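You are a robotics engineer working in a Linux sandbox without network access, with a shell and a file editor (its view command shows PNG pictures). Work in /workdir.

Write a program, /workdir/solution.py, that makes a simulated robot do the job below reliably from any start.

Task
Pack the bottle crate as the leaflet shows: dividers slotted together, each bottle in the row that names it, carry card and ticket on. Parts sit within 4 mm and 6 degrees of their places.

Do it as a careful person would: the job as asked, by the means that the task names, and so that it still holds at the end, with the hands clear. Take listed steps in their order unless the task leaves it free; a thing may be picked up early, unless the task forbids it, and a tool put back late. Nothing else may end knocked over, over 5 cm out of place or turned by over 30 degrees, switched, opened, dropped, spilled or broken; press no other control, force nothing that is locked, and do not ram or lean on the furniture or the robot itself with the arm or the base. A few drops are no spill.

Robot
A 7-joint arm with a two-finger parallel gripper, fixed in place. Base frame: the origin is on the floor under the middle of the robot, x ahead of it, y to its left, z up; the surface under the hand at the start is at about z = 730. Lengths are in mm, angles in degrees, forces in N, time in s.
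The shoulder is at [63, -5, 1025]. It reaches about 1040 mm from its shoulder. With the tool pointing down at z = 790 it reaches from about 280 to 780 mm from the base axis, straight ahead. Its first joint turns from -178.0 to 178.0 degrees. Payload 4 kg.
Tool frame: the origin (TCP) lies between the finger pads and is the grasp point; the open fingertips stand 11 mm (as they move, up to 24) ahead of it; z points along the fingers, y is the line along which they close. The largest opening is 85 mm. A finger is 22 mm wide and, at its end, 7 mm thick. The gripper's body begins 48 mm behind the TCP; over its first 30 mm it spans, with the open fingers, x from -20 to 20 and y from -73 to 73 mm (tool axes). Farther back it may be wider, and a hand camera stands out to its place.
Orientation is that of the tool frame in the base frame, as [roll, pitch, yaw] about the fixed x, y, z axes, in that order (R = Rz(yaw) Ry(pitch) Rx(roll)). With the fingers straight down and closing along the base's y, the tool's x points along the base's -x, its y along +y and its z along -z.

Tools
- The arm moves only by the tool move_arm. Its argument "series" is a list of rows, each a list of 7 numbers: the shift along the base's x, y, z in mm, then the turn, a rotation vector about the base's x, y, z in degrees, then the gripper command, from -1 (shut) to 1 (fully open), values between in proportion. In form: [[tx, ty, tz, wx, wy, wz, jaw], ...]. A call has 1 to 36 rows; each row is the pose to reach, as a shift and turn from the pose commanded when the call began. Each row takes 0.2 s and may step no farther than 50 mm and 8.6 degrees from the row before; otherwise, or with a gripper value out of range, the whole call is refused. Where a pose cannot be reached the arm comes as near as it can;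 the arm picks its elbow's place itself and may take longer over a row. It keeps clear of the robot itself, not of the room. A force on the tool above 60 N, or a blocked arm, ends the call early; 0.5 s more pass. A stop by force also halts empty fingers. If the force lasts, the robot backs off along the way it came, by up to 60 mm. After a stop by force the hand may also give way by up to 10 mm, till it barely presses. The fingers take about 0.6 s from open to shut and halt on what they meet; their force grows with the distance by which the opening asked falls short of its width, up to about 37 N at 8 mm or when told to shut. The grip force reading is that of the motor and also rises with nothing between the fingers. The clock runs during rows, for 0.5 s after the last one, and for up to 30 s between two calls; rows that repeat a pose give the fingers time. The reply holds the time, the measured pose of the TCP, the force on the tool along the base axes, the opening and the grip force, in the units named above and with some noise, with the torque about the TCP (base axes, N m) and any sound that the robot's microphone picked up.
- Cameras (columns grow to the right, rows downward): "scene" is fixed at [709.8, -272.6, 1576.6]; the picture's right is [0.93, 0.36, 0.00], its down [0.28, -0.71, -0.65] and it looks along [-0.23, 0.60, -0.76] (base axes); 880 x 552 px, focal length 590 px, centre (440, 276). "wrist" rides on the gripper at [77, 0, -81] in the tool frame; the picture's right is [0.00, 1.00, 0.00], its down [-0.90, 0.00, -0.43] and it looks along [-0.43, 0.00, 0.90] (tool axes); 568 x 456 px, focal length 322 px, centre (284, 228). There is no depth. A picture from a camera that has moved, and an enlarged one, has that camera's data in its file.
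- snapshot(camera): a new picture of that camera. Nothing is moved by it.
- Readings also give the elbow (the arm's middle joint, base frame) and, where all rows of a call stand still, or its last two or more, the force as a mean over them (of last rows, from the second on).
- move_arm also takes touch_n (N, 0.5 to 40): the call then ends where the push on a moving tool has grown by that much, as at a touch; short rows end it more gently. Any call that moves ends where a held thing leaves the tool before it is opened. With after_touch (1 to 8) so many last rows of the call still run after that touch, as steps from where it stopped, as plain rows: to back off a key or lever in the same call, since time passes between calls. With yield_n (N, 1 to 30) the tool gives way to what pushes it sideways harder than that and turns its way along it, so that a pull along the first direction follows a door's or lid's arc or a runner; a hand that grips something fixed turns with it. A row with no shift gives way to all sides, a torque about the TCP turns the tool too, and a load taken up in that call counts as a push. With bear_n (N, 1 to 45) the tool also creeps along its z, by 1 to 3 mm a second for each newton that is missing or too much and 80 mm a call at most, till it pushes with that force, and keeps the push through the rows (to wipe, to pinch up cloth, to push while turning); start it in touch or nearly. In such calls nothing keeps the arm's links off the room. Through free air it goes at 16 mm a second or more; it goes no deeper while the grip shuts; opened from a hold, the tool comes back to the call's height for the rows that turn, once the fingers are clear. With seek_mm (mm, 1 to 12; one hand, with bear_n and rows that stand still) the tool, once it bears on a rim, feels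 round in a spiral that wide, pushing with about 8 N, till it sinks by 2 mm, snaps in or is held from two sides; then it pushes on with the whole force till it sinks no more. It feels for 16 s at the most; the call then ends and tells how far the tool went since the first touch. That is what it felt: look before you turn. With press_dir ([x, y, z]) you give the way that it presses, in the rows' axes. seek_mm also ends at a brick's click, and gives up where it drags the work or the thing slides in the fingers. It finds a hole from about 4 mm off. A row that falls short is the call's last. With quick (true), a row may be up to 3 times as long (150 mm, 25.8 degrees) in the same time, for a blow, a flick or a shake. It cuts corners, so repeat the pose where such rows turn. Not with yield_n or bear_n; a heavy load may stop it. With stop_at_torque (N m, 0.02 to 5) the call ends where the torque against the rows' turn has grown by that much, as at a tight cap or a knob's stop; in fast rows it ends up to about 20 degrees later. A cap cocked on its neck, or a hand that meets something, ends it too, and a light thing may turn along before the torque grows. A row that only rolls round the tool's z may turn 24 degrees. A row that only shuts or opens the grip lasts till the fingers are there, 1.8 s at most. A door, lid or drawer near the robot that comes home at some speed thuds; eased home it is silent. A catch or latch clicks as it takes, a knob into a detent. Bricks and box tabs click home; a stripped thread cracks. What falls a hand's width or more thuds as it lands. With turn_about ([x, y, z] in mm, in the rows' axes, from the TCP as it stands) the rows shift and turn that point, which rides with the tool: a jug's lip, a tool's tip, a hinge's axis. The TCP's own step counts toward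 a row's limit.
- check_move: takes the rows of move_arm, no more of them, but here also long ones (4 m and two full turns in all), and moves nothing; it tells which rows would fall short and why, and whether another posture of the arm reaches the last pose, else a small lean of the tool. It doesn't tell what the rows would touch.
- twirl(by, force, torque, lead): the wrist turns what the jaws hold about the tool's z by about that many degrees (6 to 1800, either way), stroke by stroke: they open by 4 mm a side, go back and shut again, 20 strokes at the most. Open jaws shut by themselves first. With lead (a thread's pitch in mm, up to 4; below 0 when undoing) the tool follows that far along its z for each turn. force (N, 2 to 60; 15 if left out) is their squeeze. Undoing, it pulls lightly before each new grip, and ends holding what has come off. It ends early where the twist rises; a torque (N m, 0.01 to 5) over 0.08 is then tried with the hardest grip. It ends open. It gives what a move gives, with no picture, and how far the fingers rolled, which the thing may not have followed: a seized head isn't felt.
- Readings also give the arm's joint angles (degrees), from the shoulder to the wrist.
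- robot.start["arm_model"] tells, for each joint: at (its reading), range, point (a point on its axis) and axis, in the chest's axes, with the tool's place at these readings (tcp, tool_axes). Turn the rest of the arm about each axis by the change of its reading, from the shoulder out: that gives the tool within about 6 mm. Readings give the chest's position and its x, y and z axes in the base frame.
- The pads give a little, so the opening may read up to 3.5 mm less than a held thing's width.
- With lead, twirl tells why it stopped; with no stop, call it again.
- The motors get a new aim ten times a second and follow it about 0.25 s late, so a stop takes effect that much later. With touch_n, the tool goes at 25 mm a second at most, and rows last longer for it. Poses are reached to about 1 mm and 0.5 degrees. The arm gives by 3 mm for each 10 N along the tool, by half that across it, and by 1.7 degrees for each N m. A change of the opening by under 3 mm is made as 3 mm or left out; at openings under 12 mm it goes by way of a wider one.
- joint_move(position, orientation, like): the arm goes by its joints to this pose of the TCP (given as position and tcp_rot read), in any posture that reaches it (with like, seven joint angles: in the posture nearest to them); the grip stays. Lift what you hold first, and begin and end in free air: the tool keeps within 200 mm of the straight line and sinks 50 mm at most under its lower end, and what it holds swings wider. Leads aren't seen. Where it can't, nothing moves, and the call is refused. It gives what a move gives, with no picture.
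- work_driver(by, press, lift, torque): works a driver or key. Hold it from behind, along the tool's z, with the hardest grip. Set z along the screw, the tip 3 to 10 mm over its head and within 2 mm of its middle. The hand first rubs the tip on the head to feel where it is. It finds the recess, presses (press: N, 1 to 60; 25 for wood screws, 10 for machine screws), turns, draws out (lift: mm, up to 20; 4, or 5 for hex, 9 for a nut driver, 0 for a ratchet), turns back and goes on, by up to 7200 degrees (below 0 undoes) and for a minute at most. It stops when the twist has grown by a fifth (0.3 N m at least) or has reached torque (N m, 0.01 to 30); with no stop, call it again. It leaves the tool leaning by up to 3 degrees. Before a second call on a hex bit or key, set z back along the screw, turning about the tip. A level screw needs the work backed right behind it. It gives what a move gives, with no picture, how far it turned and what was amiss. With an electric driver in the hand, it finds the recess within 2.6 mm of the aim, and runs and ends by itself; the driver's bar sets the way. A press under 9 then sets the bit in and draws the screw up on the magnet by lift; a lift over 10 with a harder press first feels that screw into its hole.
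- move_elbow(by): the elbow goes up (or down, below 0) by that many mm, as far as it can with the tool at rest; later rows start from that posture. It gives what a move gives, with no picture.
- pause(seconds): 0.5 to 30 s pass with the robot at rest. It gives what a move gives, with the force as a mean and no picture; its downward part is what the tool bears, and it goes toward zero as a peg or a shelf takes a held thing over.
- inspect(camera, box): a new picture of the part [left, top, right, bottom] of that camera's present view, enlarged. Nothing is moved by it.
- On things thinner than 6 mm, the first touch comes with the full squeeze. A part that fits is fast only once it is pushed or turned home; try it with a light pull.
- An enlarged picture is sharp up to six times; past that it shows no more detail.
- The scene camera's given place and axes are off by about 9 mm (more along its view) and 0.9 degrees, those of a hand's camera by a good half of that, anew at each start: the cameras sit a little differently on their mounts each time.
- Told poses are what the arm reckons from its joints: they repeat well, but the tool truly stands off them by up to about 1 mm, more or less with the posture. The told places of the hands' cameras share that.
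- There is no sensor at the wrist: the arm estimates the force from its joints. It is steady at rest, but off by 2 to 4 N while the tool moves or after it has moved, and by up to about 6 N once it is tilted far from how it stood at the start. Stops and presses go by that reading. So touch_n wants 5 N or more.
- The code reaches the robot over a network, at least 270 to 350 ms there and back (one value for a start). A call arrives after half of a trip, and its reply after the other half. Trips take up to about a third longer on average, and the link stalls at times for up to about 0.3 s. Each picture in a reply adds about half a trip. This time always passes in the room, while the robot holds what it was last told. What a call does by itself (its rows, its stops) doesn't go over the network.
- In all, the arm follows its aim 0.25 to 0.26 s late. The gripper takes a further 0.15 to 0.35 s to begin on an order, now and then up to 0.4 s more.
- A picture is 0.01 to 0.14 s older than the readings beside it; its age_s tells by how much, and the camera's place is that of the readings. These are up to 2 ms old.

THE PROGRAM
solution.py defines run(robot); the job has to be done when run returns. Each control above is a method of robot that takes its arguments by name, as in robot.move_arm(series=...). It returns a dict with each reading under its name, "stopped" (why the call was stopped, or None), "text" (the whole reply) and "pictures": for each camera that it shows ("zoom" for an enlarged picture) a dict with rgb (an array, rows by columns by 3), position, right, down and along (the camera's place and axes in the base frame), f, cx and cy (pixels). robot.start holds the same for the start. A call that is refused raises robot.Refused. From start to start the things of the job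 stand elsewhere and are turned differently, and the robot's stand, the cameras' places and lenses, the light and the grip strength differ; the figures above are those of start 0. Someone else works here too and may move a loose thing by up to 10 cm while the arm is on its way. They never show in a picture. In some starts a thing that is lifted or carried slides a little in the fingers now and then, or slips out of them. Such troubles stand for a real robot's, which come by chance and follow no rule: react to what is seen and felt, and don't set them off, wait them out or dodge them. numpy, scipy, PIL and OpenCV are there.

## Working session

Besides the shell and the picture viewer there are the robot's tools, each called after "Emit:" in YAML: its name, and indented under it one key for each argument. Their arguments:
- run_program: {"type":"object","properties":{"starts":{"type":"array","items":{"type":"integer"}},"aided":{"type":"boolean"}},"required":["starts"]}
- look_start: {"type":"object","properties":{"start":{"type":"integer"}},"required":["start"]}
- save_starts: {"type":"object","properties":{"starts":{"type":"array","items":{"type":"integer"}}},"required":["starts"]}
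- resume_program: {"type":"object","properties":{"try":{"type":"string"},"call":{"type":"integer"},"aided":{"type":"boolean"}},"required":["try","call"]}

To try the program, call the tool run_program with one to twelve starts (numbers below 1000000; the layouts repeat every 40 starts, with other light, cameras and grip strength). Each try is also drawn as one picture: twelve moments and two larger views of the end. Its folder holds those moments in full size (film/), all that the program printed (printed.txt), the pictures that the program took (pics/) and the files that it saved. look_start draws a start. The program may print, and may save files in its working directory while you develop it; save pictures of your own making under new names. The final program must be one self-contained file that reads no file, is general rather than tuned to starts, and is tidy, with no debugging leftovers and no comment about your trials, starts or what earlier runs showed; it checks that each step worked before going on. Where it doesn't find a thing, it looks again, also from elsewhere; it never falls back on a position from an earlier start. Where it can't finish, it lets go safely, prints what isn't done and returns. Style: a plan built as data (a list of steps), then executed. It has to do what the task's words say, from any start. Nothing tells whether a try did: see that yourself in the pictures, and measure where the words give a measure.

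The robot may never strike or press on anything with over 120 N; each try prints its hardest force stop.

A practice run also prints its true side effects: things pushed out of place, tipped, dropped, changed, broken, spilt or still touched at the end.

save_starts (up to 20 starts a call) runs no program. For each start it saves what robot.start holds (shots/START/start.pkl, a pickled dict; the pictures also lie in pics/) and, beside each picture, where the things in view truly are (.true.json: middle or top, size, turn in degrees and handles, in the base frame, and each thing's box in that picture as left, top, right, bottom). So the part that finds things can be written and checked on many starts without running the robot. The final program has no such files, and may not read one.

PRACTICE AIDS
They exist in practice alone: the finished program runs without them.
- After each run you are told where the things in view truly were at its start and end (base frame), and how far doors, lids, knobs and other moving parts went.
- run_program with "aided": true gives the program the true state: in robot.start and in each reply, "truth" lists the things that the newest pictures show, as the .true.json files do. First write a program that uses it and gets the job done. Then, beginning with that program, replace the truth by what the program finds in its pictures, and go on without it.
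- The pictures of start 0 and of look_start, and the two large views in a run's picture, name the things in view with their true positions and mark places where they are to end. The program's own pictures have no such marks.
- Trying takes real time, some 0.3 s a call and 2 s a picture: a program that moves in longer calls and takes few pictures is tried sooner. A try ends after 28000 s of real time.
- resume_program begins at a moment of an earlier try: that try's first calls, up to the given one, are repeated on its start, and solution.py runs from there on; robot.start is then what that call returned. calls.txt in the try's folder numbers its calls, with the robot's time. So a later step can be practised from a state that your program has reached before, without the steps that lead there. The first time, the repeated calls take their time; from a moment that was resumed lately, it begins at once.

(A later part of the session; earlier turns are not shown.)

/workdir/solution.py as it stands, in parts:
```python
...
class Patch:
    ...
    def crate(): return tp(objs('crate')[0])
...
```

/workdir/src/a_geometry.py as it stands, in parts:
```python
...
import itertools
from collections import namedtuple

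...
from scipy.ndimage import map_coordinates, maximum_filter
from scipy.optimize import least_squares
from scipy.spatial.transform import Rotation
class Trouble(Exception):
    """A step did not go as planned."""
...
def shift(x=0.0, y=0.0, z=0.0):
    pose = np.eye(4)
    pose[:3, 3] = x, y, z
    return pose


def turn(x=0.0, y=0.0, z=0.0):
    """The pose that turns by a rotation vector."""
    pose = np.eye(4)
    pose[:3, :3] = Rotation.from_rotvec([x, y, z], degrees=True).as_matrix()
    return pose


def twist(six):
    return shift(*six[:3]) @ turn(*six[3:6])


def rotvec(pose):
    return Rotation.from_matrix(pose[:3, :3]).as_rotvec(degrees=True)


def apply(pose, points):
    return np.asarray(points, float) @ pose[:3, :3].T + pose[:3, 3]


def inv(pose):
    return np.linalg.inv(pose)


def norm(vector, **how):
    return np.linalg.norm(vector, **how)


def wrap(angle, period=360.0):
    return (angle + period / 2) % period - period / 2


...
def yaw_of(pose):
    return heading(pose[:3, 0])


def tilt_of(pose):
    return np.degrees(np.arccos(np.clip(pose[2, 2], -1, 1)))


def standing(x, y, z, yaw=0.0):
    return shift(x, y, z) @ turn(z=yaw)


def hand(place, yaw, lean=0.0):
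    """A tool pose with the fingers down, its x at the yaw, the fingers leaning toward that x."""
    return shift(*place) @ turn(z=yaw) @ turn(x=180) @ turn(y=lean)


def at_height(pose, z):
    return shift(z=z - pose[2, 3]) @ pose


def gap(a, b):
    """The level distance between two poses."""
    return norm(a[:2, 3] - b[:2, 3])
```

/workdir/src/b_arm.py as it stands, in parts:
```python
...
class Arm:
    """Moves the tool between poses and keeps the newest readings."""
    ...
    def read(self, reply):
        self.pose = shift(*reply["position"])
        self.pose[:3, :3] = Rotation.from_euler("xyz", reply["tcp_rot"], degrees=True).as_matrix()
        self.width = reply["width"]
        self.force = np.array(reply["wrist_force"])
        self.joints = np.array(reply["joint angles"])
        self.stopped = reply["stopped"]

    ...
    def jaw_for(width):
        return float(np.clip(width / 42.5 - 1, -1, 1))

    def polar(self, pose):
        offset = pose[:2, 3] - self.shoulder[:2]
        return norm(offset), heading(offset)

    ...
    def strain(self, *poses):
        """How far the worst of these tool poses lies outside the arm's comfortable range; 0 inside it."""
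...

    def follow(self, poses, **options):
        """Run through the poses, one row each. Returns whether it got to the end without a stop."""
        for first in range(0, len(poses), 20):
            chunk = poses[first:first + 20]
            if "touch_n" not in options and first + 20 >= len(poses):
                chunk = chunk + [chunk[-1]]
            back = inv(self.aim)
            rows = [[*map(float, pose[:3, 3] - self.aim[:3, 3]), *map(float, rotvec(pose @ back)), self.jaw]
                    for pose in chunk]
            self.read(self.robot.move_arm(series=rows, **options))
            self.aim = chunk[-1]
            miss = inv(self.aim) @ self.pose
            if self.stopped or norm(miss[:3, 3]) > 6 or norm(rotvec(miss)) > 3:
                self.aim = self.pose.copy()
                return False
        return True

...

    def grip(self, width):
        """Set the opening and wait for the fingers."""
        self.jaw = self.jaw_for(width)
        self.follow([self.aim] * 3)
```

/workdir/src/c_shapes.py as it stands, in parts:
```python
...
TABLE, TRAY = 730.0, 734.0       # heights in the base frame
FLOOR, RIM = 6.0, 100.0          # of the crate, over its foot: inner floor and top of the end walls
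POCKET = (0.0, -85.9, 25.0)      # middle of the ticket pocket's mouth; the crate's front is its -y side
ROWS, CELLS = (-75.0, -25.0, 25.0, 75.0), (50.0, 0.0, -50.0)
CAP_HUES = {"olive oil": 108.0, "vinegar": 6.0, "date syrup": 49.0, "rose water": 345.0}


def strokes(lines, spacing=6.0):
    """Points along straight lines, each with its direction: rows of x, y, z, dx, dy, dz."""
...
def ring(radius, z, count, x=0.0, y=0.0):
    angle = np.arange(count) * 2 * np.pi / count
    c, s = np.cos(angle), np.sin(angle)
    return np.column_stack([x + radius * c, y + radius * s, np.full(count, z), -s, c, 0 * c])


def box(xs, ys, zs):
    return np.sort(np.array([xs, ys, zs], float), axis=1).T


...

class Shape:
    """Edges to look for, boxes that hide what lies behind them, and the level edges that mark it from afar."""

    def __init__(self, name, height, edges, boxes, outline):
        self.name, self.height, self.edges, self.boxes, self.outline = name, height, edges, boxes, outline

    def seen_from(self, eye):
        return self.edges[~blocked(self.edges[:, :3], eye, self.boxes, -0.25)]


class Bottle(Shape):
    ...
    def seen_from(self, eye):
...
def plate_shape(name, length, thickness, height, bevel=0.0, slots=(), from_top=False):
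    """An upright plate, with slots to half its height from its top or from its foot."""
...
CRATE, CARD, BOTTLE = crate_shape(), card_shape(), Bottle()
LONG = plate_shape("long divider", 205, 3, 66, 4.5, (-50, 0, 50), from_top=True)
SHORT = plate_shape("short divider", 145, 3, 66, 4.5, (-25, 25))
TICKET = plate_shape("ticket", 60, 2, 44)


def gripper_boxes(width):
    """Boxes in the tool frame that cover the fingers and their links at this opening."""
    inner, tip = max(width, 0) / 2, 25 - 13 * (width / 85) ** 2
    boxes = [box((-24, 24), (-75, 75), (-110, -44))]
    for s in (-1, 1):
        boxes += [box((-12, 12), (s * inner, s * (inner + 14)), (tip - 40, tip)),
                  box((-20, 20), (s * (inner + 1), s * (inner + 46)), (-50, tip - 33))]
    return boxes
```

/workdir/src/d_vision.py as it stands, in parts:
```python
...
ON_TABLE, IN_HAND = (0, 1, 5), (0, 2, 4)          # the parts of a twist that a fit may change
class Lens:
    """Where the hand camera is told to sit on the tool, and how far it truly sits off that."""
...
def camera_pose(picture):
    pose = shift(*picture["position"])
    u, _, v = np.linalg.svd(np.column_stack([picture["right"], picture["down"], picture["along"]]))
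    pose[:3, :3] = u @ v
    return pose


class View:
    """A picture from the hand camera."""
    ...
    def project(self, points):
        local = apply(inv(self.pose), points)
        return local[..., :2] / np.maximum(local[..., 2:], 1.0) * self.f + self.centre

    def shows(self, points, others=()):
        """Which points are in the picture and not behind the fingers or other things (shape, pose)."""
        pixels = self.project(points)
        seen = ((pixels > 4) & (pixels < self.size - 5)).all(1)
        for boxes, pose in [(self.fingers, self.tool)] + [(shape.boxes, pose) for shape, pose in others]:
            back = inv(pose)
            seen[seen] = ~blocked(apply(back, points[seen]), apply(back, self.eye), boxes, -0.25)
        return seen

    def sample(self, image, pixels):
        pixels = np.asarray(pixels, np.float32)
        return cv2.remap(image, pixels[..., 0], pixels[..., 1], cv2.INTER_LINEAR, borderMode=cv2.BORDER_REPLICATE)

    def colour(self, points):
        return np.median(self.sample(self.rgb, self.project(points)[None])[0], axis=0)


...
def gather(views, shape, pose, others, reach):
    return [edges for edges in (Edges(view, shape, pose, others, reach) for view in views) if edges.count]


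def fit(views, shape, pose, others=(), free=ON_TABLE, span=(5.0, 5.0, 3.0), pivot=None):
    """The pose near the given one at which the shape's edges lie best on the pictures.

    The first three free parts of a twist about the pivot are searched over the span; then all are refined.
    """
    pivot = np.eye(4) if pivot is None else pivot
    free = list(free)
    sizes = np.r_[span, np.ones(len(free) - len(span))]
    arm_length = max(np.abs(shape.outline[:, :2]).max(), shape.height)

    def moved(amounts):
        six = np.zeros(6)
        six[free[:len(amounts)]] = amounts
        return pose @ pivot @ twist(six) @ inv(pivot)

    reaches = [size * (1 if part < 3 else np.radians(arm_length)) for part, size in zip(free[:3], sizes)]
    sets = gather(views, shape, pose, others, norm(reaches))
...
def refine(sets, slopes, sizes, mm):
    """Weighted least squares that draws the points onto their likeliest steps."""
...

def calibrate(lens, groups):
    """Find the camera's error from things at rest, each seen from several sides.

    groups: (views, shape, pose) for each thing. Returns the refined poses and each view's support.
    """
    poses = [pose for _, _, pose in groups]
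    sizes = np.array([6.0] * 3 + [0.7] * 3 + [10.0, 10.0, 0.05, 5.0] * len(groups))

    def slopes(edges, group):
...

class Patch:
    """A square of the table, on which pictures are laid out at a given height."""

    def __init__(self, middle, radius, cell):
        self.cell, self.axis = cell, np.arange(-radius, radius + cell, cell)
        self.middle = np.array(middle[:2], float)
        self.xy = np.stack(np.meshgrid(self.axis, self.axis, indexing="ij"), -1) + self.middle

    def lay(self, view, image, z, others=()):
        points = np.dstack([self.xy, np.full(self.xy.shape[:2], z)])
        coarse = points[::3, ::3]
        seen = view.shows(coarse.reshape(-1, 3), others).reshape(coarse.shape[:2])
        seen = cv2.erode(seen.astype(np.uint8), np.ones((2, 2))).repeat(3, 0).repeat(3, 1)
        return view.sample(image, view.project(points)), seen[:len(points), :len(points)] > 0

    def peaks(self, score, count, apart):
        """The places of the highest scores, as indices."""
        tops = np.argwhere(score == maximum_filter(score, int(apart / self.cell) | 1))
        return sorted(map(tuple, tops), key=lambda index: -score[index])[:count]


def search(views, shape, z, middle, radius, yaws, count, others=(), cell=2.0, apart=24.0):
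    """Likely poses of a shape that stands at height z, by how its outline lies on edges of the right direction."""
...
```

View /workdir/tmp/a.png

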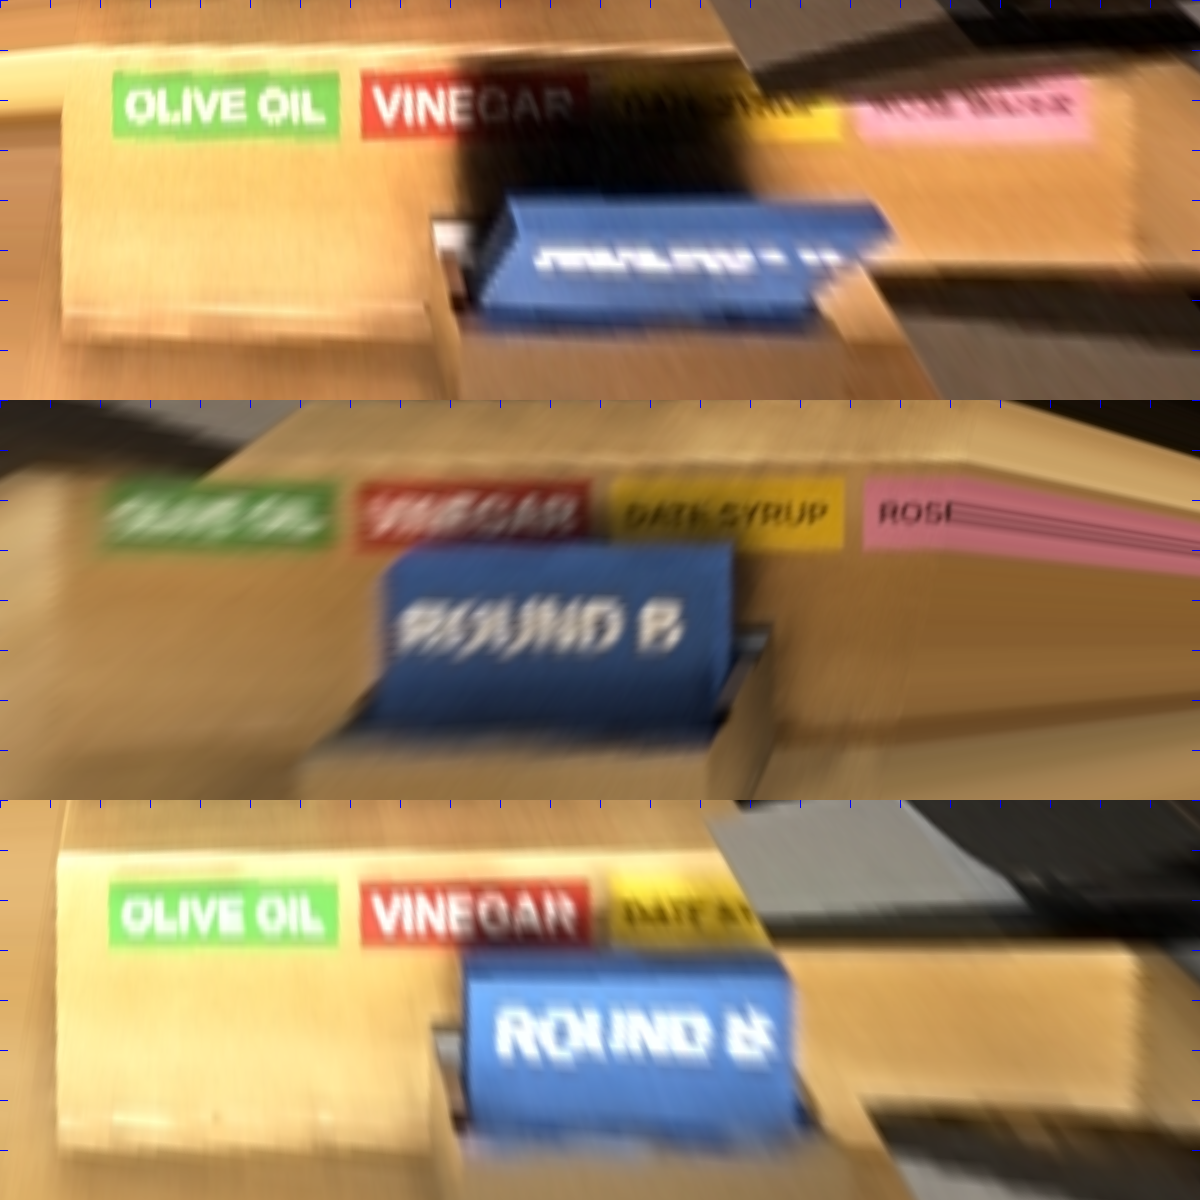

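```bash
cd /workdir && python - <<'E'
s=open('src/b_arm.py').read()
old=s[s.index("    def follow(self"):s.index("    def grip(self")]
new='''    def follow(self, poses, touch=None):
        """Run through the poses, one row each. Returns whether it got to the end without a stop."""
        options = {} if touch is None else {"touch_n": float(touch)}
        poses = poses + [poses[-1]]
        for first in range(0, len(poses), 24):
            chunk = poses[first:first + 24]
            back = inv(self.aim)
            rows = [[*map(float, pose[:3, 3] - self.aim[:3, 3]), *map(float, rotvec(pose @ back)), self.jaw]
                    for pose in chunk]
            self.read(self.robot.move_arm(series=rows, **options))
            self.aim = chunk[-1]
            miss = inv(self.aim) @ self.pose
            if self.stopped or norm(miss[:3, 3]) > 6 or norm(rotvec(miss)) > 3:
                self.aim = self.pose.copy()
                return False
        return True

    def settle(self):
        """In free air: trust the readings a little on where the arm is aiming, so that no drift builds up."""
        miss = inv(self.aim) @ self.pose
        self.aim = self.aim @ twist(0.4 * np.r_[miss[:3, 3], rotvec(miss)])

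    def straight(self, goal, step):
        move, spin = goal[:3, 3] - self.aim[:3, 3], rotvec(goal @ inv(self.aim))
        count = max(1, int(np.ceil(max(norm(move) / step, norm(spin) / 6))))
        return [shift(*(self.aim[:3, 3] + move * k)) @ turn(*(spin * k)) @ shift(*-self.aim[:3, 3]) @ self.aim
                for k in np.arange(1, count + 1) / count]

    def line(self, goal, step=25.0):
        """Go straight to a pose."""
        if not self.follow(self.straight(goal, step)):
            raise Trouble(self.stopped or "the arm fell short of a pose")

    def feel(self, goal, touch, step=10.0):
        """Go straight toward a pose until the push has grown by so much. Returns how far short it ends."""
        start, way = self.aim, goal[:3, 3] - self.aim[:3, 3]
        whole = self.follow(self.straight(goal, step), touch)
        short = (goal[:3, 3] - self.pose[:3, 3]) @ way / norm(way)
        if not whole and norm(rotvec(inv(start) @ self.pose)) < 3:
            self.aim = shift(*(-short * way / norm(way))) @ goal
        return short

    def swing(self, goal, step=40.0):
        """Go to a pose, keeping clear of the shoulder and rolling the way that the last joint allows."""
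        start = self.aim
        (r0, a0), (r1, a1) = self.polar(start), self.polar(goal)
        wrists = [self.polar(pose @ shift(z=-self.WRIST))[1] for pose in (start, goal)]
        roll = self.joints[6] + wrap(self.roll(start) - self.joints[6])
        spin = self.roll(goal) - roll + wrap(wrists[1] - wrists[0])
        rest = rotvec(turn(z=-spin) @ goal @ inv(start))
        length = norm([r1 - r0, np.radians(a1 - a0) * max(r0, r1), goal[2, 3] - start[2, 3]])
        count = max(1, int(np.ceil(max(length / step, (abs(spin) + norm(rest)) / 7))))
        poses = []
        for k in np.arange(1, count + 1) / count:
            chord = self.polar(start + (goal - start) * k)[0]
            pose = turn(z=spin * k) @ turn(*(rest * k)) @ start
            pose[:3, 3] = self.around(max(chord, min(r0 + (r1 - r0) * k, 450)), a0 + (a1 - a0) * k,
                                      start[2, 3] + (goal[2, 3] - start[2, 3]) * k)
            poses.append(pose)
        if not self.follow(poses):
            raise Trouble(self.stopped or "the arm fell short of a pose")
        self.settle()

'''
s=s.replace(old,new)
s=s.replace("self.follow([self.aim] * 3)","self.follow([self.aim] * 3)")
open('src/b_arm.py','w').write(s)

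s=open('src/c_shapes.py').read()
s=s.replace('''CAP_HUES = {"olive oil": 108.0, "vinegar": 6.0, "date syrup": 49.0, "rose water": 345.0}
''','''TINTS = {"olive oil": (102.0, 0.55), "vinegar": (6.0, 0.76),      # hue and saturation of cap and row label,
         "date syrup": (48.0, 0.75), "rose water": (-10.0, 0.33)}  # in the leaflet's order

Thing = namedtuple("Thing", "shape pose name")
''')
old=s[s.index("class Shape:"):s.index("    def seen_from(self, eye):\n        return self.edges")]
new='''class Shape:
    """Edges to look for, boxes that hide what lies behind them, and the level edges that mark it from afar."""

    def __init__(self, name, height, edges, boxes, outline):
        self.name, self.height, self.edges, self.boxes, self.outline = name, height, edges, boxes, outline
        self.extent = np.abs(outline[:, :2]).max(0)

'''
s=s.replace(old,new)
s=s.replace('''TICKET = plate_shape("ticket", 60, 2, 44)
''','''TICKET = plate_shape("ticket", 60, 2, 44, 4.5)


def filled_crate(contents):
    """The crate with its front's labels and pocket, and with these things (posed in its frame) in it."""
    front = [[(row + s * 23, -81.5, 41), (row + s * 23, -81.5, 52)] for row in ROWS for s in (-1, 1)]
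    front += [[(s * 34, -90.3, 25), (s * 34, -81.5, 25)] for s in (-1, 1)]
    rest = [[(s * 108.3, -81.5, 4), (s * 108.3, -81.5, 54)] for s in (-1, 1)] + [[(-34, -90.3, 25), (34, -90.3, 25)]]
    edges, boxes = [CRATE.edges, strokes(front, 2.5), strokes(rest)], list(CRATE.boxes)
    for shape, pose, _ in contents:
        boxes += [np.sort(apply(pose, corners), axis=0) for corners in shape.boxes]
        if shape in (LONG, SHORT):
            top = shape.outline[shape.outline[:, 3] != 0]
            edges.append(np.hstack([apply(pose, top[:, :3]), top[:, 3:] @ pose[:3, :3].T]))
    return Shape("crate", RIM, np.vstack(edges), boxes, CRATE.outline)
''')
s=s.replace('''    boxes = [box((-24, 24), (-75, 75), (-110, -44))]
''','''    boxes = [box((-24, 24), (-75, 75), (-110, -44))]
    if width < 12:
        boxes.append(box((-12, 12), (-inner - 1, inner + 1), (-50, tip)))
''')
open('src/c_shapes.py','w').write(s)

s=open('src/d_vision.py').read()
s=s.replace("for shape, pose in others]","for shape, pose, _ in others]").replace("or other things (shape, pose).","or other things.")
s=s.replace("max(np.abs(shape.outline[:, :2]).max(), shape.height)","max(*shape.extent, shape.height)")
s=s.replace('''    def colour(self, points):
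        return np.median(self.sample(self.rgb, self.project(points)[None])[0], axis=0)
''','''    def colours(self, points, others=()):
        """The colours of those points that the picture shows."""
        points = points[self.shows(points, others)]
        return self.sample(self.rgb, self.project(points)[None])[0] if len(points) else np.zeros((0, 3), np.uint8)
''')
old=s[s.index("def calibrate("):s.index("class Patch:")]
new='''def calibrate(lens, views, things):
    """Find the camera's error from things at rest, each seen from several sides. Returns their refined poses."""
    poses = [thing.pose for thing in things]
    sizes = np.array([6.0] * 3 + [0.7] * 3 + [10.0, 10.0, 5.0] * len(things))

    def slopes(edges, index):
        rows = np.zeros((edges.count, len(sizes)))
        rows[:, :6] = -edges.slopes(edges.view.pose)
        rows[:, 6 + 3 * index:9 + 3 * index] = edges.slopes(poses[index])[:, ON_TABLE]
        return rows

    def update(amounts):
        lens.error = lens.error @ twist(amounts[:6])
        for index, (x, y, yaw) in enumerate(amounts[6:].reshape(-1, 3)):
            poses[index] = poses[index] @ standing(x, y, 0, yaw)

    # Each picture alone tells where a thing seems to be; the error is what makes these agree.
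    for _ in range(2):
        rows, wanted, useful = [], [], []
        for (index, thing), view in itertools.product(enumerate(things), views):
            alone = fit([view], thing.shape, poses[index], span=(14.0, 14.0, 2.5))
            alone = fit([view], thing.shape, alone.pose, free=(0, 1, 2, 5), span=(2.0, 2.0, 8.0))
            if alone.support > 0.6 and alone.count > 60:
                useful.append((index, view))
                for edges in gather([view], thing.shape, poses[index], (), 1.0):
                    moved = view.project(apply(alone.pose, edges.local)) - edges.pixels
                    rows.append(slopes(edges, index))
                    wanted.append((moved * edges.normal).sum(1))
        if len(useful) < 3:
            raise Trouble("too few pictures agree on where the crate is")
        rows, wanted = np.vstack(rows), np.concatenate(wanted)
        update(least_squares(lambda x: np.r_[rows @ x - wanted, x / sizes], 0 * sizes, loss="soft_l1").x)
    for mm in (1.0, 0.5, 0.25, 0.25):
        pairs = [(edges, index) for index, view in useful
                 for edges in gather([view], things[index].shape, poses[index], (), 3.0)]
        update(refine([edges for edges, _ in pairs], [slopes(*pair) for pair in pairs], sizes, mm)[0])
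    return poses


'''
s=s.replace(old,new)
open('src/d_vision.py','w').write(s)
E
cat > src/e_finding.py <<'E'
# ---------------------------------------------------------------- finding

def overlap(a, b):
    """Whether two things would stand in each other's way."""
    margin = -8.0 if BOTTLE in (a.shape, b.shape) else 8.0
    points = apply(inv(b.pose) @ a.pose, a.shape.outline[:, :3])[:, :2]
    return bool((np.abs(points) < b.shape.extent + margin).all(1).any())


def fit_standing(views, thing, others, reach=6.0):
    """The fit of a thing that stands upright near its given pose."""
    if thing.shape is BOTTLE:
        return fit(views, BOTTLE, thing.pose, others, (0, 1), (reach, reach))
    return fit(views, thing.shape, thing.pose, others, span=(reach, reach, 40 * reach / thing.shape.extent.max()))


def best_of(views, shape, guesses, count, others, least):
    """Up to count things of this shape, fitted from the guesses, that are well supported and stand apart."""
    guesses = [Thing(shape, pose, shape.name) for pose in guesses]
    fits = [fit_standing(views, guess, others) for guess in guesses if not any(overlap(guess, other) for other in others)]
    most = max([found.count for found in fits] + [1])
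    chosen = []
    for found in sorted(fits, key=lambda found: -found.support * min(1, 1.6 * found.count / most)):
        thing = Thing(shape, found.pose, shape.name)
        if found.support >= least and not any(overlap(thing, other) for other in [*others, *chosen]):
            chosen.append(thing)
    return chosen[:count]


def tint_of(colours):
    """The hue and saturation of the more colourful half of some samples, which leaves out glare and lettering."""
    hsv = cv2.cvtColor(np.float32(colours)[None] / 255, cv2.COLOR_RGB2HSV)[0]
    chroma = hsv[:, 1] * hsv[:, 2]
    hsv = hsv[chroma >= np.median(chroma)]
    return np.median(wrap(hsv[:, 0])), np.median(hsv[:, 1])


def tint_gap(tint, kind):
    return norm(np.subtract(tint, TINTS[kind]) / (12.0, 0.15))


def match_tints(tints, kinds):
    """Pairs of a tint's index and a kind, shared out so that they fit best; poor matches are left out."""
    gaps = np.array([[tint_gap(tint, kind) for kind in kinds] for tint in tints]).reshape(len(tints), len(kinds))
    return [(i, kinds[k]) for i, k in zip(*linear_sum_assignment(gaps ** 2)) if gaps[i, k] < 3.2]


def cap_tint(views, pose, others=()):
    points = apply(pose, np.vstack([ring(radius, 115.0, 12)[:, :3] for radius in (4, 8)]))
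    colours = np.vstack([view.colours(points, others) for view in views])
    return tint_of(colours) if len(colours) > 6 else (180.0, 0.0)


def label_points(crate, row):
    return apply(crate, [(row + x, -81.5, z) for x in np.linspace(-21, 21, 22) for z in np.linspace(42, 51.5, 6)])


def blueness(colours):
    colours = np.float32(colours)
    return np.clip((colours[..., 2] - colours[..., 0]) / (colours[..., 2] + colours[..., 0] + 20) * 3 - 0.3, 0, 1)


def find_crate_roughly(views):
    """The crate, from single pictures of a camera whose error is not known yet."""
    fits = [fit([view], CRATE, pose, span=(6.0, 6.0, 3.0)) for view in views
            for pose in search([view], CRATE, TABLE, apply(view.pose, [0, -60, 480]), 260, range(0, 180, 3), 3, cell=3.0)]
    best = max(fits, key=lambda found: found.support * min(1, found.count / 350))
    return best.pose if best.support > 0.5 else None


def find_crate_again(views, crate, others, radius):
    """The crate, with its front about the way it was."""
    guesses = search(views, crate.shape, TABLE, crate.pose[:3, 3], radius, yaw_of(crate.pose) + np.arange(-60, 61, 2), 12, others)
    return best_of(views, crate.shape, [crate.pose] + guesses, 1, [], 0.6)


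def find_card(views, middle, others):
    guesses = search(views, CARD, TRAY, middle, 650, range(0, 180, 3), 8, others, cell=3.0)
    return best_of(views, CARD, guesses, 1, others, 0.72)


def find_dividers(views, middle, counts, others):
    found = []
    for shape in (LONG, SHORT):
        if counts[shape.name]:
            guesses = search(views, shape, TRAY, middle, 400, np.arange(0, 180, 1.5), 60, others + found)
            found += best_of(views, shape, guesses, counts[shape.name], others + found, 0.62)
    return found


def find_ticket(views, middle, others):
    """The ticket is the blue thing that has its edges."""
    patch = Patch(middle, 650, 3.0)
    total, weight = 0.0, 1.0
    for view in views:
        blue, seen = patch.lay(view, blueness(view.rgb), TRAY + 30, others)
        total, weight = total + blue * seen, weight + seen
    spots = patch.peaks(cv2.GaussianBlur(np.float32(total / weight), (0, 0), 3), 5, 60)
    guesses = [pose for spot in spots for pose in search(views, TICKET, TRAY, patch.xy[spot], 24, range(0, 180, 4), 8, others, apart=10)]
    face = [(x, 0, z) for x in range(-27, 28, 6) for z in (8, 14, 36, 41)]

    def blue_share(pose):
        return np.r_[0, blueness(np.vstack([view.colours(apply(pose, face), others) for view in views]))].mean()

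    poses = [fit_standing(views, Thing(TICKET, pose, ""), others).pose for pose in guesses]
    return best_of(views, TICKET, [pose for pose in poses if blue_share(pose) > 0.4], 1, others, 0.55)


def find_bottles(views, middle, kinds, others):
    guesses = search(views, BOTTLE, TRAY, middle, 650, [0], 36, others)
    bottles = best_of(views, BOTTLE, guesses, 18, others, 0.62)
    tints = [cap_tint(views, bottle.pose, [other for other in bottles if other is not bottle]) for bottle in bottles]
    return [bottles[index]._replace(name=kind) for index, kind in match_tints(tints, kinds)]


E
cat > src/f_job.py <<'E'
# ---------------------------------------------------------------- the plan

Step = namedtuple("Step", "shape place name")      # place: the thing's pose in the crate's frame
Grip = namedtuple("Grip", "depth opening width")   # how far the fingertips reach down it, opening before, width held
GRIPS = {LONG: Grip(18, 20, 3), SHORT: Grip(18, 20, 3), BOTTLE: Grip(21, 40, 24.6),
         CARD: Grip(20, 24, 6), TICKET: Grip(14, 20, 2)}

TIP = 24.0               # from the TCP to the tips of nearly shut fingers
CARRY = 145.0            # of a carried thing's foot over the table: clear of the bottles
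TICKET_TILT = 22.0       # keeps the gripper clear of the carry card
NUDGES = [(0, 0), (0, 0), (2.5, 0), (-2.5, 0), (0, 2), (0, -2)]      # in the thing's frame, when it won't go in


def make_plan(rows):
    """The leaflet's steps. rows: for each kind of bottle, where its row lies along the crate."""
    plan = [Step(LONG, shift(0, y, FLOOR), LONG.name) for y in (25, -25)]
    plan += [Step(SHORT, standing(x, 0, FLOOR, 90), SHORT.name) for x in (0, -50, 50)]
    plan += [Step(BOTTLE, shift(rows[kind], y, FLOOR), kind) for kind in TINTS for y in CELLS]
    plan += [Step(CARD, standing(0, 0, RIM, 90), CARD.name), Step(TICKET, shift(*POCKET[:2], 4), TICKET.name)]
    return plan


def entry_of(step):
    """The pose in the crate's frame to which the hand brings the thing."""
    return shift(*POCKET) @ turn(x=TICKET_TILT) if step.shape is TICKET else step.place


# ---------------------------------------------------------------- doing it

class Packer:
    """Keeps track of the crate, the loose things and what is in the hand, and carries out the steps."""

    def __init__(self, robot):
        self.robot, self.arm = robot, Arm(robot)
        self.lens = Lens(inv(self.arm.pose) @ camera_pose(robot.start["pictures"]["wrist"]))
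        self.crate, self.loose = None, []
        self.done, self.todo = [], make_plan(dict(zip(TINTS, ROWS)))
        self.held = None         # the thing in the hand, as it stood when it was gripped
        self.hold = None         # its pose in the tool's frame

    # ---- moving and looking

    def lowest(self, pose):
        points = [[0, 0, TIP]] + ([self.hold[:3, 3]] if self.held else [])
        return apply(pose, points)[:, 2].min()

    def clear_height(self):
        return TABLE + CARRY + (35 if any(step.shape is CARD for step in self.done) else 0)

    def raised(self, pose):
        return shift(z=max(0.0, self.clear_height() - self.lowest(pose))) @ pose

    def rise(self):
        if self.lowest(self.arm.aim) < self.clear_height() - 3:
            self.arm.line(self.raised(self.arm.aim))

    def travel(self, goal):
        """Go over everything to a pose, or to above it if it is low."""
        self.rise()
        self.arm.swing(self.raised(goal))

    def view(self):
        return View(self.robot.snapshot(camera="wrist")["pictures"]["wrist"], self.lens, self.arm.width)

    def view_from(self, pose):
        self.travel(pose)
        return self.view()

    def survey(self, radius=540.0):
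        azimuths = list(range(-55, 100, 25))
        if self.arm.polar(self.arm.aim)[1] > 20:
            azimuths.reverse()
        self.arm.line(at_height(self.arm.aim, 1120))
        return [self.view_from(hand(self.arm.around(radius, azimuth, 1120), azimuth + 90, 15)) for azimuth in azimuths]

    def look_about(self, pose, rolls):
        """Pictures of a place from several sides."""
        views = []
        target, azimuth = [*pose[:2, 3], TABLE + 50], self.arm.polar(pose)[1]
        back = shift(*-(self.lens.mount[:3, 3] + apply(turn(y=-15), [0, 0, 310])))
        for roll in rolls:
            goals = [self.raised(hand(target, azimuth + roll, lean) @ back) for lean in (10, 0, 20, 30)]
            goal = min(goals, key=self.arm.strain)
            if self.arm.strain(goal) <= 0:
                views.append(self.view_from(goal))
        return views

    def others(self, but=None):
        things = [thing for thing in [self.crate] + self.loose if thing is not but]
        return things + ([self.held._replace(pose=self.arm.pose @ self.hold)] if self.held else [])

    # ---- finding out how things stand

    def get_to_know_crate(self):
        """Find the crate, correct the camera on it and read its labels."""
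        views = self.survey()
        pose = find_crate_roughly(views)
        if pose is None:
            views = self.survey(420.0)
            pose = find_crate_roughly(views)
        if pose is None:
            raise Trouble("the crate was not found")
        views += self.look_about(pose, (-130, -65, 0, 65, 130))
        things = [Thing(CRATE, pose, CRATE.name)]
        things[0] = things[0]._replace(pose=calibrate(self.lens, views, things)[0])
        things += find_card(views, pose[:3, 3], things)
        pose = calibrate(self.lens, views, things)[0]
        sides = sorted((pose, pose @ turn(z=180)), key=lambda side: self.arm.polar(side @ shift(y=-80))[0])
        for side in sides:
            rows = self.read_labels(side)
            if rows:
                self.crate, self.todo = Thing(filled_crate([]), side, CRATE.name), make_plan(rows)
                return views
        raise Trouble("the crate's labels could not be read")

    def read_labels(self, crate):
        """Which row each kind of bottle has, by the colours of the labels on this side; None if there are none."""
        goals = [crate @ hand((0, -175, 200), yaw) for yaw in (0, 180)]
        view = self.view_from(min(goals, key=lambda goal: 10 * self.arm.strain(goal) + abs(self.arm.roll(goal))))
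        pixels = view.project(np.vstack([label_points(crate, row) for row in ROWS]))
        corners = np.clip([pixels.min(0) - 8, pixels.max(0) + 8], 0, view.size)
        zoom = self.robot.inspect(camera="wrist", box=[int(value) for value in corners.ravel()])
        view = View(zoom["pictures"]["zoom"], self.lens, self.arm.width)
        samples = [view.colours(label_points(crate, row)) for row in ROWS]
        if min(map(len, samples)) < 20:
            return None
        pairs = match_tints([tint_of(colours) for colours in samples], list(TINTS))
        return {kind: ROWS[index] for index, kind in pairs} if len(pairs) == len(ROWS) else None

    def take_stock(self, views):
        """Find in these pictures, and in closer ones, the crate and all that is still to go into it."""
        self.crate = (find_crate_again(views, self.crate, [], 160) or [self.crate])[0]
        counts, middle = Counter(step.name for step in self.todo), self.crate.pose[:3, 3]
        known = [self.crate]
        known += find_bottles(views, middle, [step.name for step in self.todo if step.shape is BOTTLE], known)
        cards = find_card(views, middle, known) if counts[CARD.name] else []
        known += cards
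        if counts[LONG.name] + counts[SHORT.name]:
            beside = cards[0].pose[:3, 3] if cards else middle
            rough = find_dividers(views, beside, counts, known)
            if rough:
                views = views + self.look_about(shift(*np.median([thing.pose[:3, 3] for thing in rough], axis=0)), (-80, 0, 80))
            known += find_dividers(views, beside, counts, known)
        if counts[TICKET.name]:
            known += find_ticket(views, middle, known)
        self.loose = known[1:]

    def check_crate(self, view):
        """Follow the crate in this picture. Returns whether it is about where it was."""
        found = fit([view], self.crate.shape, self.crate.pose, self.others(self.crate), span=(6.0, 6.0, 2.0))
        if found.support > 0.6 and found.count > 60:
            self.crate = self.crate._replace(pose=found.pose)
            return True
        return False

    # ---- taking a thing

    def choose(self, thing, step):
        """How to turn and lean the hand, so that both ends of the way are in easy reach and nothing is touched.

        Returns the thing with its x along the hand's, the tool's pose in its frame and where it is to go.
        """
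        shape, grip = thing.shape, GRIPS[thing.shape]
        around = np.vstack([apply(other.pose, other.shape.outline[:, :3]) for other in self.others(thing)])
        around = around[norm(around[:, :2] - thing.pose[:2, 3], axis=1) < 150]
        boxes = gripper_boxes(grip.opening) + [CAMERA_BOX]
        options = []
        for yaw, lean in itertools.product(range(0, 360, 15 if shape is BOTTLE else 180), range(-10, 36, 5)):
            grasp = hand((0, 0, shape.height - grip.depth), 0, lean) @ shift(z=-TIP)
            source = thing.pose @ turn(z=yaw)
            points = apply(inv(source @ grasp), around)
            touches = sum(((points > low) & (points < high)).all(1).sum() for low, high in boxes)
            for flip in (0, 180):
                entry = entry_of(step) @ turn(z=flip)
                ends = [source, self.crate.pose @ entry]
                tools = [pose @ grasp for end in ends for pose in (end, at_height(end, self.clear_height()))]
                cost = 10 * self.arm.strain(*tools) + 50 * touches + abs(lean - 2)
                cost += (abs(self.arm.roll(tools[0]) - self.arm.roll(tools[2])) + abs(self.arm.roll(tools[0]))) / 25
                options.append((cost, thing._replace(pose=source), grasp, entry))
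        return min(options, key=lambda option: option[0])[1:]

    def take(self, step):
        """Look closely at the nearest such thing, grip it and lift it. Returns where in the crate it is to go."""
        choice = [thing for thing in self.loose if thing.name == step.name]
        if not choice:
            raise Trouble("it was not found")
        known = min(choice, key=lambda thing: self.arm.polar(thing.pose)[0])
        thing, grasp, entry = self.choose(known, step)
        grip, others = GRIPS[step.shape], self.others(known)
        self.arm.jaw = self.arm.jaw_for(grip.opening)

        above = self.raised(shift(z=80) @ thing.pose @ grasp)
        stations = [above]
        if step.shape in (LONG, SHORT, TICKET):      # a plate shows its ends only from the side
            stations.insert(0, min((above @ shift(y=side) for side in (-45, 45)), key=lambda pose: self.arm.polar(pose)[0]))
        found = fit_standing([self.view_from(pose) for pose in stations], thing, others, 8.0)
        if found.support < 0.62:
            raise Trouble("it is not where it was seen")
        thing = thing._replace(pose=found.pose)

        self.arm.line(shift(z=grip.depth + 14) @ thing.pose @ grasp)
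        found = fit_standing([self.view()], thing, others, 2.0)
        if found.support < 0.45:
            raise Trouble("it was moved")
        if self.arm.feel(thing.pose @ grasp, touch=8) > 3:
            raise Trouble("the fingers met something")
        self.arm.grip(0)
        self.loose = [other for other in self.loose if other is not known]
        self.held, self.hold = thing, inv(self.arm.pose) @ thing.pose
        self.hold = inv(grasp) @ shift((grasp @ self.hold)[0, 3])      # the jaws square it and centre it
        self.check_grip()
        self.seen_hold = self.see_hold(self.view(), self.hold)
        self.arm.line(shift(z=25) @ self.arm.aim, step=6)
        self.check_grip()
        self.rise()
        self.check_grip()
        return entry

    def check_grip(self):
        width = GRIPS[self.held.shape].width
        if not 0.55 * width < self.arm.width < width + 2.5:
            raise Trouble("it is not in the fingers")

    def see_hold(self, view, guess):
        """The held thing's pose in the tool's frame, as the picture shows it; None where it doesn't."""
        shape = self.held.shape
        pivot = shift(z=shape.height - GRIPS[shape].depth / 2)
        if shape in (BOTTLE, CARD):
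            found = fit([view], shape, view.tool @ guess, free=IN_HAND + (1,), span=(6.0, 10.0, 3.0), pivot=pivot)
        elif shape is TICKET:
            found = fit([view], shape, view.tool @ guess, span=(6.0, 1.2, 0.5))
        else:
            return None
        return inv(view.tool) @ found.pose if found.support > 0.55 else None

    def check_hold(self, view):
        """Allow for the held thing having slid in the fingers."""
        self.check_grip()
        seen = None if self.seen_hold is None else self.see_hold(view, self.seen_hold)
        if seen is not None:
            slide = inv(self.seen_hold) @ seen
            pitch = rotvec(slide)[1]
            if abs(slide[0, 3]) > 1.2 or abs(slide[2, 3]) > 2.5 or abs(pitch) > 2:
                self.hold = self.hold @ shift(slide[0, 3], 0, slide[2, 3]) @ turn(y=pitch * (abs(pitch) > 2))
                self.seen_hold = seen

    # ---- putting it in

    def tool_for(self, place):
        """The tool's pose that puts the held thing at this pose in the crate's frame."""
        return self.crate.pose @ place @ inv(self.hold)

    def line_up(self, entry):
        """Bring the held thing over its place, by a fresh look at it and at the crate."""
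        aside = shift(x=-110 if self.held.shape is CARD else 0)      # the card hides what is under it
        for _ in range(3):
            view = self.view_from(self.tool_for(entry @ aside))
            self.check_hold(view)
            if self.check_crate(view):
                self.travel(self.tool_for(entry))
                return
            views = [view] + self.look_about(self.crate.pose, self.arm.roll(self.arm.aim) + np.array([-40, 40, 0]))
            self.crate = (find_crate_again(views, self.crate, [], 140) or [self.crate])[0]
        raise Trouble("the crate is not where it was seen")

    def lower_in(self, entry):
        """Lower the held thing by touch until it is seated."""
        for nudge in NUDGES:
            self.line_up(entry @ shift(*nudge))
            short = self.arm.feel(self.tool_for(entry @ shift(*nudge, -2)), touch=10)
            self.check_grip()
            if short < 14:
                return self.let_go()
        raise Trouble("it does not go in")

    def post_ticket(self, entry):
        """Stand the tilted ticket in the pocket's mouth, loosen the grip and ease it upright, so that it slides in."""
        self.line_up(entry @ shift(z=60))
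        for height in (60, 14):
            self.arm.line(self.tool_for(entry @ shift(z=height)))
            view = self.view()
            self.check_hold(view)
            if not self.check_crate(view):
                raise Trouble("the pocket is not where it was seen")
        self.arm.line(self.tool_for(entry @ shift(z=10)))
        if self.arm.feel(self.tool_for(entry @ shift(z=-9)), touch=5, step=2) > 15:
            raise Trouble("it misses the pocket")
        self.check_grip()
        self.held = None
        self.arm.grip(7)
        for y, z, step in ((-94, 56, 1.5), (-87.5, 58.5, 1.0), (-87.5, 58.5, 1.0), (-105, 100, 15.0)):
            tips = apply(inv(self.crate.pose) @ self.arm.aim, [0, 0, TIP])
            self.arm.line(shift(*self.crate.pose[:3, :3] @ [0, y - tips[1], z - tips[2]]) @ self.arm.aim, step)

    def let_go(self):
        self.arm.grip(GRIPS[self.held.shape].width + 12)
        self.held = None
        self.rise()

    def put_back(self):
        """Free the hand: set what it still holds down where it came from."""
        if self.held and self.arm.width > 1:
            home = self.held.pose @ inv(self.hold)
            if gap(home, self.arm.aim) > 3:
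                self.travel(home)
            self.arm.feel(shift(z=-6) @ home, touch=8)
        if self.held:
            self.let_go()
        self.rise()

    # ---- checking

    def sits(self, step, views):
        """Whether the pictures show the step's thing in its place."""
        rest = filled_crate([other for other in self.done if other is not step])
        others = [self.crate._replace(shape=rest)]
        thing = Thing(step.shape, self.crate.pose @ step.place, step.name)
        found = fit_standing(views, thing, others, 3.0)
        off = inv(thing.pose) @ found.pose
        if step.shape is BOTTLE and tint_gap(cap_tint(views, found.pose), step.name) > 3.2:
            return False
        return found.support > 0.5 and norm(off[:2, 3]) < 3.5 and abs(yaw_of(off)) < 4

    def carry_out(self, step):
        entry = self.take(step)
        if step.shape is TICKET:
            self.post_ticket(entry)
        else:
            self.lower_in(entry)
        view = self.view()
        self.check_crate(view)
        if not self.sits(step, [view]):
            raise Trouble("it is not seen in its place")
        self.done.append(self.todo.pop(0))
        self.crate = self.crate._replace(shape=filled_crate(self.done))

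    def pack(self):
        self.take_stock(self.get_to_know_crate())
        troubles = 0
        while self.todo:
            try:
                self.carry_out(self.todo[0])
                troubles = 0
            except Trouble as trouble:
                print(f"{self.todo[0].name}: {trouble}")
                troubles += 1
                if troubles == 5:
                    raise
                self.put_back()
                self.take_stock(self.survey())


def run(robot):
    packer = Packer(robot)
    try:
        packer.pack()
    except Trouble as trouble:
        print(f"Giving up: {trouble}. Not done: {', '.join(step.name for step in packer.todo)}.")
        packer.put_back()
    packer.rise()
E
sed -i 's/from collections import namedtuple/from collections import Counter, namedtuple/; s/from scipy.optimize import least_squares/from scipy.optimize import least_squares, linear_sum_assignment/' src/a_geometry.py
python - <<'E'
s=open('/workdir/src/c_shapes.py').read()
s=s.replace('''def gripper_boxes(width):''','''CAMERA_BOX = box((40, 105), (-45, 45), (-125, -62))      # in the tool's frame


def gripper_boxes(width):''')
open('/workdir/src/c_shapes.py','w').write(s)
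E
cat > dev.py <<'E'


# ==== development logging ====
import pickle, time, traceback
_LOG=[]; _L=open('log.txt','w'); _S={'truth':[], 'tag':'start','calls':0,'t':0}
def _p(*x): print(f"[{_S['calls']} {_S['t']:.0f}s]",*[np.round(a,1) if isinstance(a,np.ndarray) else a for a in x],file=_L,flush=True)
np.set_printoptions(suppress=True,linewidth=200)
def _tp(t):
    p=standing(t['centre'][0],t['centre'][1],t['foot_top_z'][0],t['yaw'])
    if 'crate' in t['name']: p=p@shift(y=4.4)
    if 'card' in t['name']: p=p@turn(z=90)
    return p
def _err(name,pose):
    c=[t for t in _S['truth'] if name in t['name']]
    if not c: return ''
    t=min(c,key=lambda t:gap(_tp(t),pose)); d=inv(pose)@_tp(t)
    return f"truth{np.round(d[:3,3],1)} yaw {wrap(yaw_of(d),180):.1f} tilt {t['tilt']}" if gap(_tp(t),pose)<40 else ''
class _Robot:
    def __init__(s,r): s.r=r; s.start=r.start; s.Refused=r.Refused; _S['truth']=r.start.get('truth',[]); s.last=r.start
    def __getattr__(s,n):
        def call(**k):
            out=getattr(s.r,n)(**k); _S['calls']+=1
            if 't' in out: _S['t']=out['t']
            if 'truth' in out and out.get('pictures'): _S['truth']=out['truth']
            if 'position' in out:
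                s.last=out
                if out['stopped']: _p('   stop:',out['stopped'][:70],np.array(out['wrist_force']),out['width'])
                if 'sound' in out['text'] or 'thud' in out['text']: _p('   SOUND',out['text'][-150:])
                _S['elbow']=min(_S.get('elbow',9999),out['elbow'][2])
            for p in out.get('pictures',{}).values():
                _LOG.append(dict(tag=_S['tag'],call=_S['calls'],pic={**p,'rgb':cv2.imencode('.png',p['rgb'])[1]},width=s.last['width'],truth=out.get('truth')))
            return out
        return call
def _wrap(owner,name,show):
    f=owner[name] if isinstance(owner,dict) else getattr(owner,name)
    def g(*a,**k):
        old=_S['tag']; _S['tag']=old+'/'+name
        try:
            out=f(*a,**k); show(out,*a); return out
        finally: _S['tag']=old
    owner.__setitem__(name,g) if isinstance(owner,dict) else setattr(owner,name,g)
_G=globals()
def _fit(out,views,shape,pose,*a):
    if _S['tag'].split('/')[-2] in('take','check_crate','see_hold','sits'):
        d=inv(pose)@out.pose; _p('  ',_S['tag'].split('/')[-2],shape.name,f'sup {out.support:.2f} n {out.count} d',d[:3,3],rotvec(d),_err(shape.name if shape is not BOTTLE else 'small',out.pose))
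_wrap(_G,'fit',_fit)
_wrap(_G,'calibrate',lambda out,lens,v,t:_p('calib',len(t),lens.error[:3,3],rotvec(lens.error).round(2).tolist(),_err('crate',out[0])))
_wrap(_G,'match_tints',lambda out,t,k:_p('tints',' '.join(f'{dict(out).get(i,"?")[:4]}:{h:.0f}/{s:.2f}' for i,(h,s) in enumerate(t))))
_wrap(Packer,'take_stock',lambda out,s,v:_p('stock',' '.join(f'{t.name[:5]}({t.pose[0,3]:.0f},{t.pose[1,3]:.0f})' for t in [s.crate]+s.loose)))
_wrap(Packer,'choose',lambda out,s,t,st:_p(st.name,'lean',round(float(180-tilt_of(out[1]))),'strain',round(s.arm.strain(out[0].pose@out[1],s.crate.pose@out[2]@out[1])),'joints',s.arm.joints.round()))
_wrap(Arm,'feel',lambda out,s,*a:_p('   feel short',round(out,1),s.force,s.width))
for _n in ('take','check_crate','see_hold','sits','line_up','post_ticket','survey','look_about','read_labels'): _wrap(Packer,_n,lambda *a:None)
_run=run; _print=print
def print(*a,**k):
    _print(*a,**k)
    if 'file' not in k: _p('!!',*a)
def run(robot):
    t0=time.process_time(); packers=[]
    init=Packer.__init__
    def keep(s,r): init(s,r); packers.append(s)
    Packer.__init__=keep
    try: _run(_Robot(robot))
    finally:
        _p('end cpu',round(time.process_time()-t0),'lowest elbow',_S.get('elbow'))
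        pickle.dump(dict(log=_LOG,truth=robot.start.get('truth'),mount=packers[0].lens.mount,error=packers[0].lens.error,crate=packers[0].crate and packers[0].crate.pose,start={k:v for k,v in robot.start.items() if k!='pictures'}),open('data.pkl','wb'))
E
cat > mk.sh <<'E'
cd /workdir; cat src/[a-y]_*.py > final.py; if [ "$1" = final ]; then cp final.py solution.py; else cat final.py dev.py > solution.py; fi; python -m py_compile solution.py && wc -l solution.py
E
sh mk.sh; grep -n "def \|hold" src/f_job.py | head -5
```

```text
1178 solution.py
14:def make_plan(rows):
23:def entry_of(step):
33:    def __init__(self, robot):
39:        self.hold = None         # its pose in the tool's frame
43:    def lowest(self, pose):
```

Emit:
run_program:
  starts: [0,7]
  aided: true

```text
start 0: the program ran to its end; ended at 843 s after 394 calls; force stops 0; side effects: none; picture: runs/012_start0/film.png
truly, at the start (base frame, mm): bottle crate middle [455.0, 392.0, 780.0], turned -57.0 degrees; short divider middle [108.0, 518.0, 767.0], turned -45.0 degrees; short divider middle [132.0, 542.0, 767.0], turned -45.0 degrees; short divider middle [156.0, 566.0, 767.0], turned -45.0 degrees; long divider middle [212.0, 559.0, 767.0], turned -45.0 degrees; long divider middle [236.0, 583.0, 767.0], turned -45.0 degrees; carry card middle [311.0, 658.0, 765.0], turned -45.0 degrees; round ticket middle [231.0, 443.0, 756.0], turned -45.0 degrees; small olive oil bottle middle [707.0, 191.0, 792.0], turned -146.0 degrees; small olive oil bottle middle [654.0, 18.0, 792.0], turned 29.0 degrees; small olive oil bottle middle [704.0, 308.0, 792.0], turned -72.0 degrees; small vinegar bottle middle [651.0, 134.0, 792.0], turned 103.0 degrees; small vinegar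 bottle middle [534.0, 138.0, 792.0], turned -45.0 degrees; small vinegar bottle middle [824.0, 187.0, 792.0], turned 2.0 degrees; small date syrup bottle middle [711.0, 74.0, 792.0], turned 140.0 degrees; small date syrup bottle middle [767.0, 131.0, 792.0], turned -109.0 degrees
truly, at the end (base frame, mm): bottle crate middle [455.0, 392.0, 780.0], turned -57.0 degrees; short divider middle [460.0, 395.0, 769.0], turned -149.0 degrees; carry card middle [459.0, 395.0, 861.0], turned -58.0 degrees; round ticket middle [231.0, 443.0, 756.0], turned -45.0 degrees; small olive oil bottle middle [419.0, 457.0, 794.0], turned -53.0 degrees; small olive oil bottle middle [461.0, 484.0, 794.0], turned 137.0 degrees; small olive oil bottle middle [376.0, 430.0, 794.0], turned 21.0 degrees; small vinegar bottle middle [445.0, 414.0, 794.0], turned -149.0 degrees; small vinegar bottle middle [403.0, 388.0, 794.0], turned 110.0 degrees; small date syrup bottle middle [514.0, 399.0, 794.0], turned -112.0 degrees; small date syrup bottle middle [473.0, 372.0, 794.0], turned -2.0 degrees; small date syrup bottle middle [429.0, 349.0, 794.0], turned 58.0 degrees; small rose water bottle middle [499.0, 331.0, 794.0], turned 159.0 degrees; small rose water bottle middle [543.0, 358.0, 794.0], turned 99.0 degrees; small rose water bottle middle [456.0, 304.0, 794.0], turned -90.0 degrees
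ticket: it was not found
ticket: it was not found
ticket: it was not found
ticket: it was not found
ticket: it was not found
Giving up: it was not found. Not done: ticket.

start 7: the program ran to its end; ended at 748 s after 321 calls; force stops 0; side effects: none; picture: runs/012_start7/film.png
truly, at the start (base frame, mm): bottle crate middle [429.0, 176.0, 780.0], turned -90.0 degrees; short divider middle [283.0, 511.0, 767.0], turned -90.0 degrees; short divider middle [317.0, 511.0, 767.0], turned -90.0 degrees; short divider middle [351.0, 510.0, 767.0], turned -90.0 degrees; long divider middle [384.0, 465.0, 767.0], turned -90.0 degrees; long divider middle [418.0, 465.0, 767.0], turned -90.0 degrees; carry card middle [524.0, 464.0, 765.0], turned -90.0 degrees; round ticket middle [316.0, 371.0, 756.0], turned -90.0 degrees; small olive oil bottle middle [485.0, -165.0, 792.0], turned 169.0 degrees; small olive oil bottle middle [325.0, -250.0, 792.0], turned -16.0 degrees; small olive oil bottle middle [565.0, -80.0, 792.0], turned -117.0 degrees; small vinegar bottle middle [405.0, -165.0, 792.0], turned 58.0 degrees; small vinegar bottle middle [325.0, -80.0, 792.0], turned -90.0 degrees; small vinegar bottle middle [565.0, -250.0, 792.0], turned -43.0 degrees; small date syrup bottle middle [405.0, -250.0, 792.0], turned 95.0 degrees; small date syrup bottle middle [485.0, -250.0, 792.0], turned -154.0 degrees
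truly, at the end (base frame, mm): bottle crate middle [428.0, 182.0, 780.0], turned -88.0 degrees; short divider middle [283.0, 511.0, 767.0], turned -90.0 degrees; short divider middle [315.0, 511.0, 767.0], turned -90.0 degrees; short divider middle [350.0, 512.0, 767.0], turned -90.0 degrees; long divider middle [458.0, 184.0, 769.0], turned -88.0 degrees; long divider middle [419.0, 456.0, 767.0], turned -90.0 degrees; carry card middle [525.0, 465.0, 765.0], turned -90.0 degrees; round ticket middle [316.0, 371.0, 756.0], turned -90.0 degrees; small olive oil bottle middle [485.0, -165.0, 792.0], turned 169.0 degrees; small olive oil bottle middle [325.0, -250.0, 792.0], turned -16.0 degrees; small olive oil bottle middle [565.0, -80.0, 792.0], turned -117.0 degrees; small vinegar bottle middle [405.0, -165.0, 792.0], turned 58.0 degrees; small vinegar bottle middle [325.0, -80.0, 792.0], turned -90.0 degrees; small vinegar bottle middle [565.0, -250.0, 792.0], turned -43.0 degrees; small date syrup bottle middle [405.0, -250.0, 792.0], turned 95.0 degrees; small date syrup bottle middle [485.0, -250.0, 792.0], turned -154.0 degrees
long divider: it is not seen in its place
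long divider: it does not go in
long divider: it does not go in
long divider: it does not go in
long divider: it does not go in
Giving up: it does not go in. Not done: long divider, long divider, short divider, short divider, short divider, olive oil, olive oil, olive oil, vinegar, vinegar, vinegar, date syrup, date syrup, date syrup, rose water, rose water, rose water, carry card, ticket.
```

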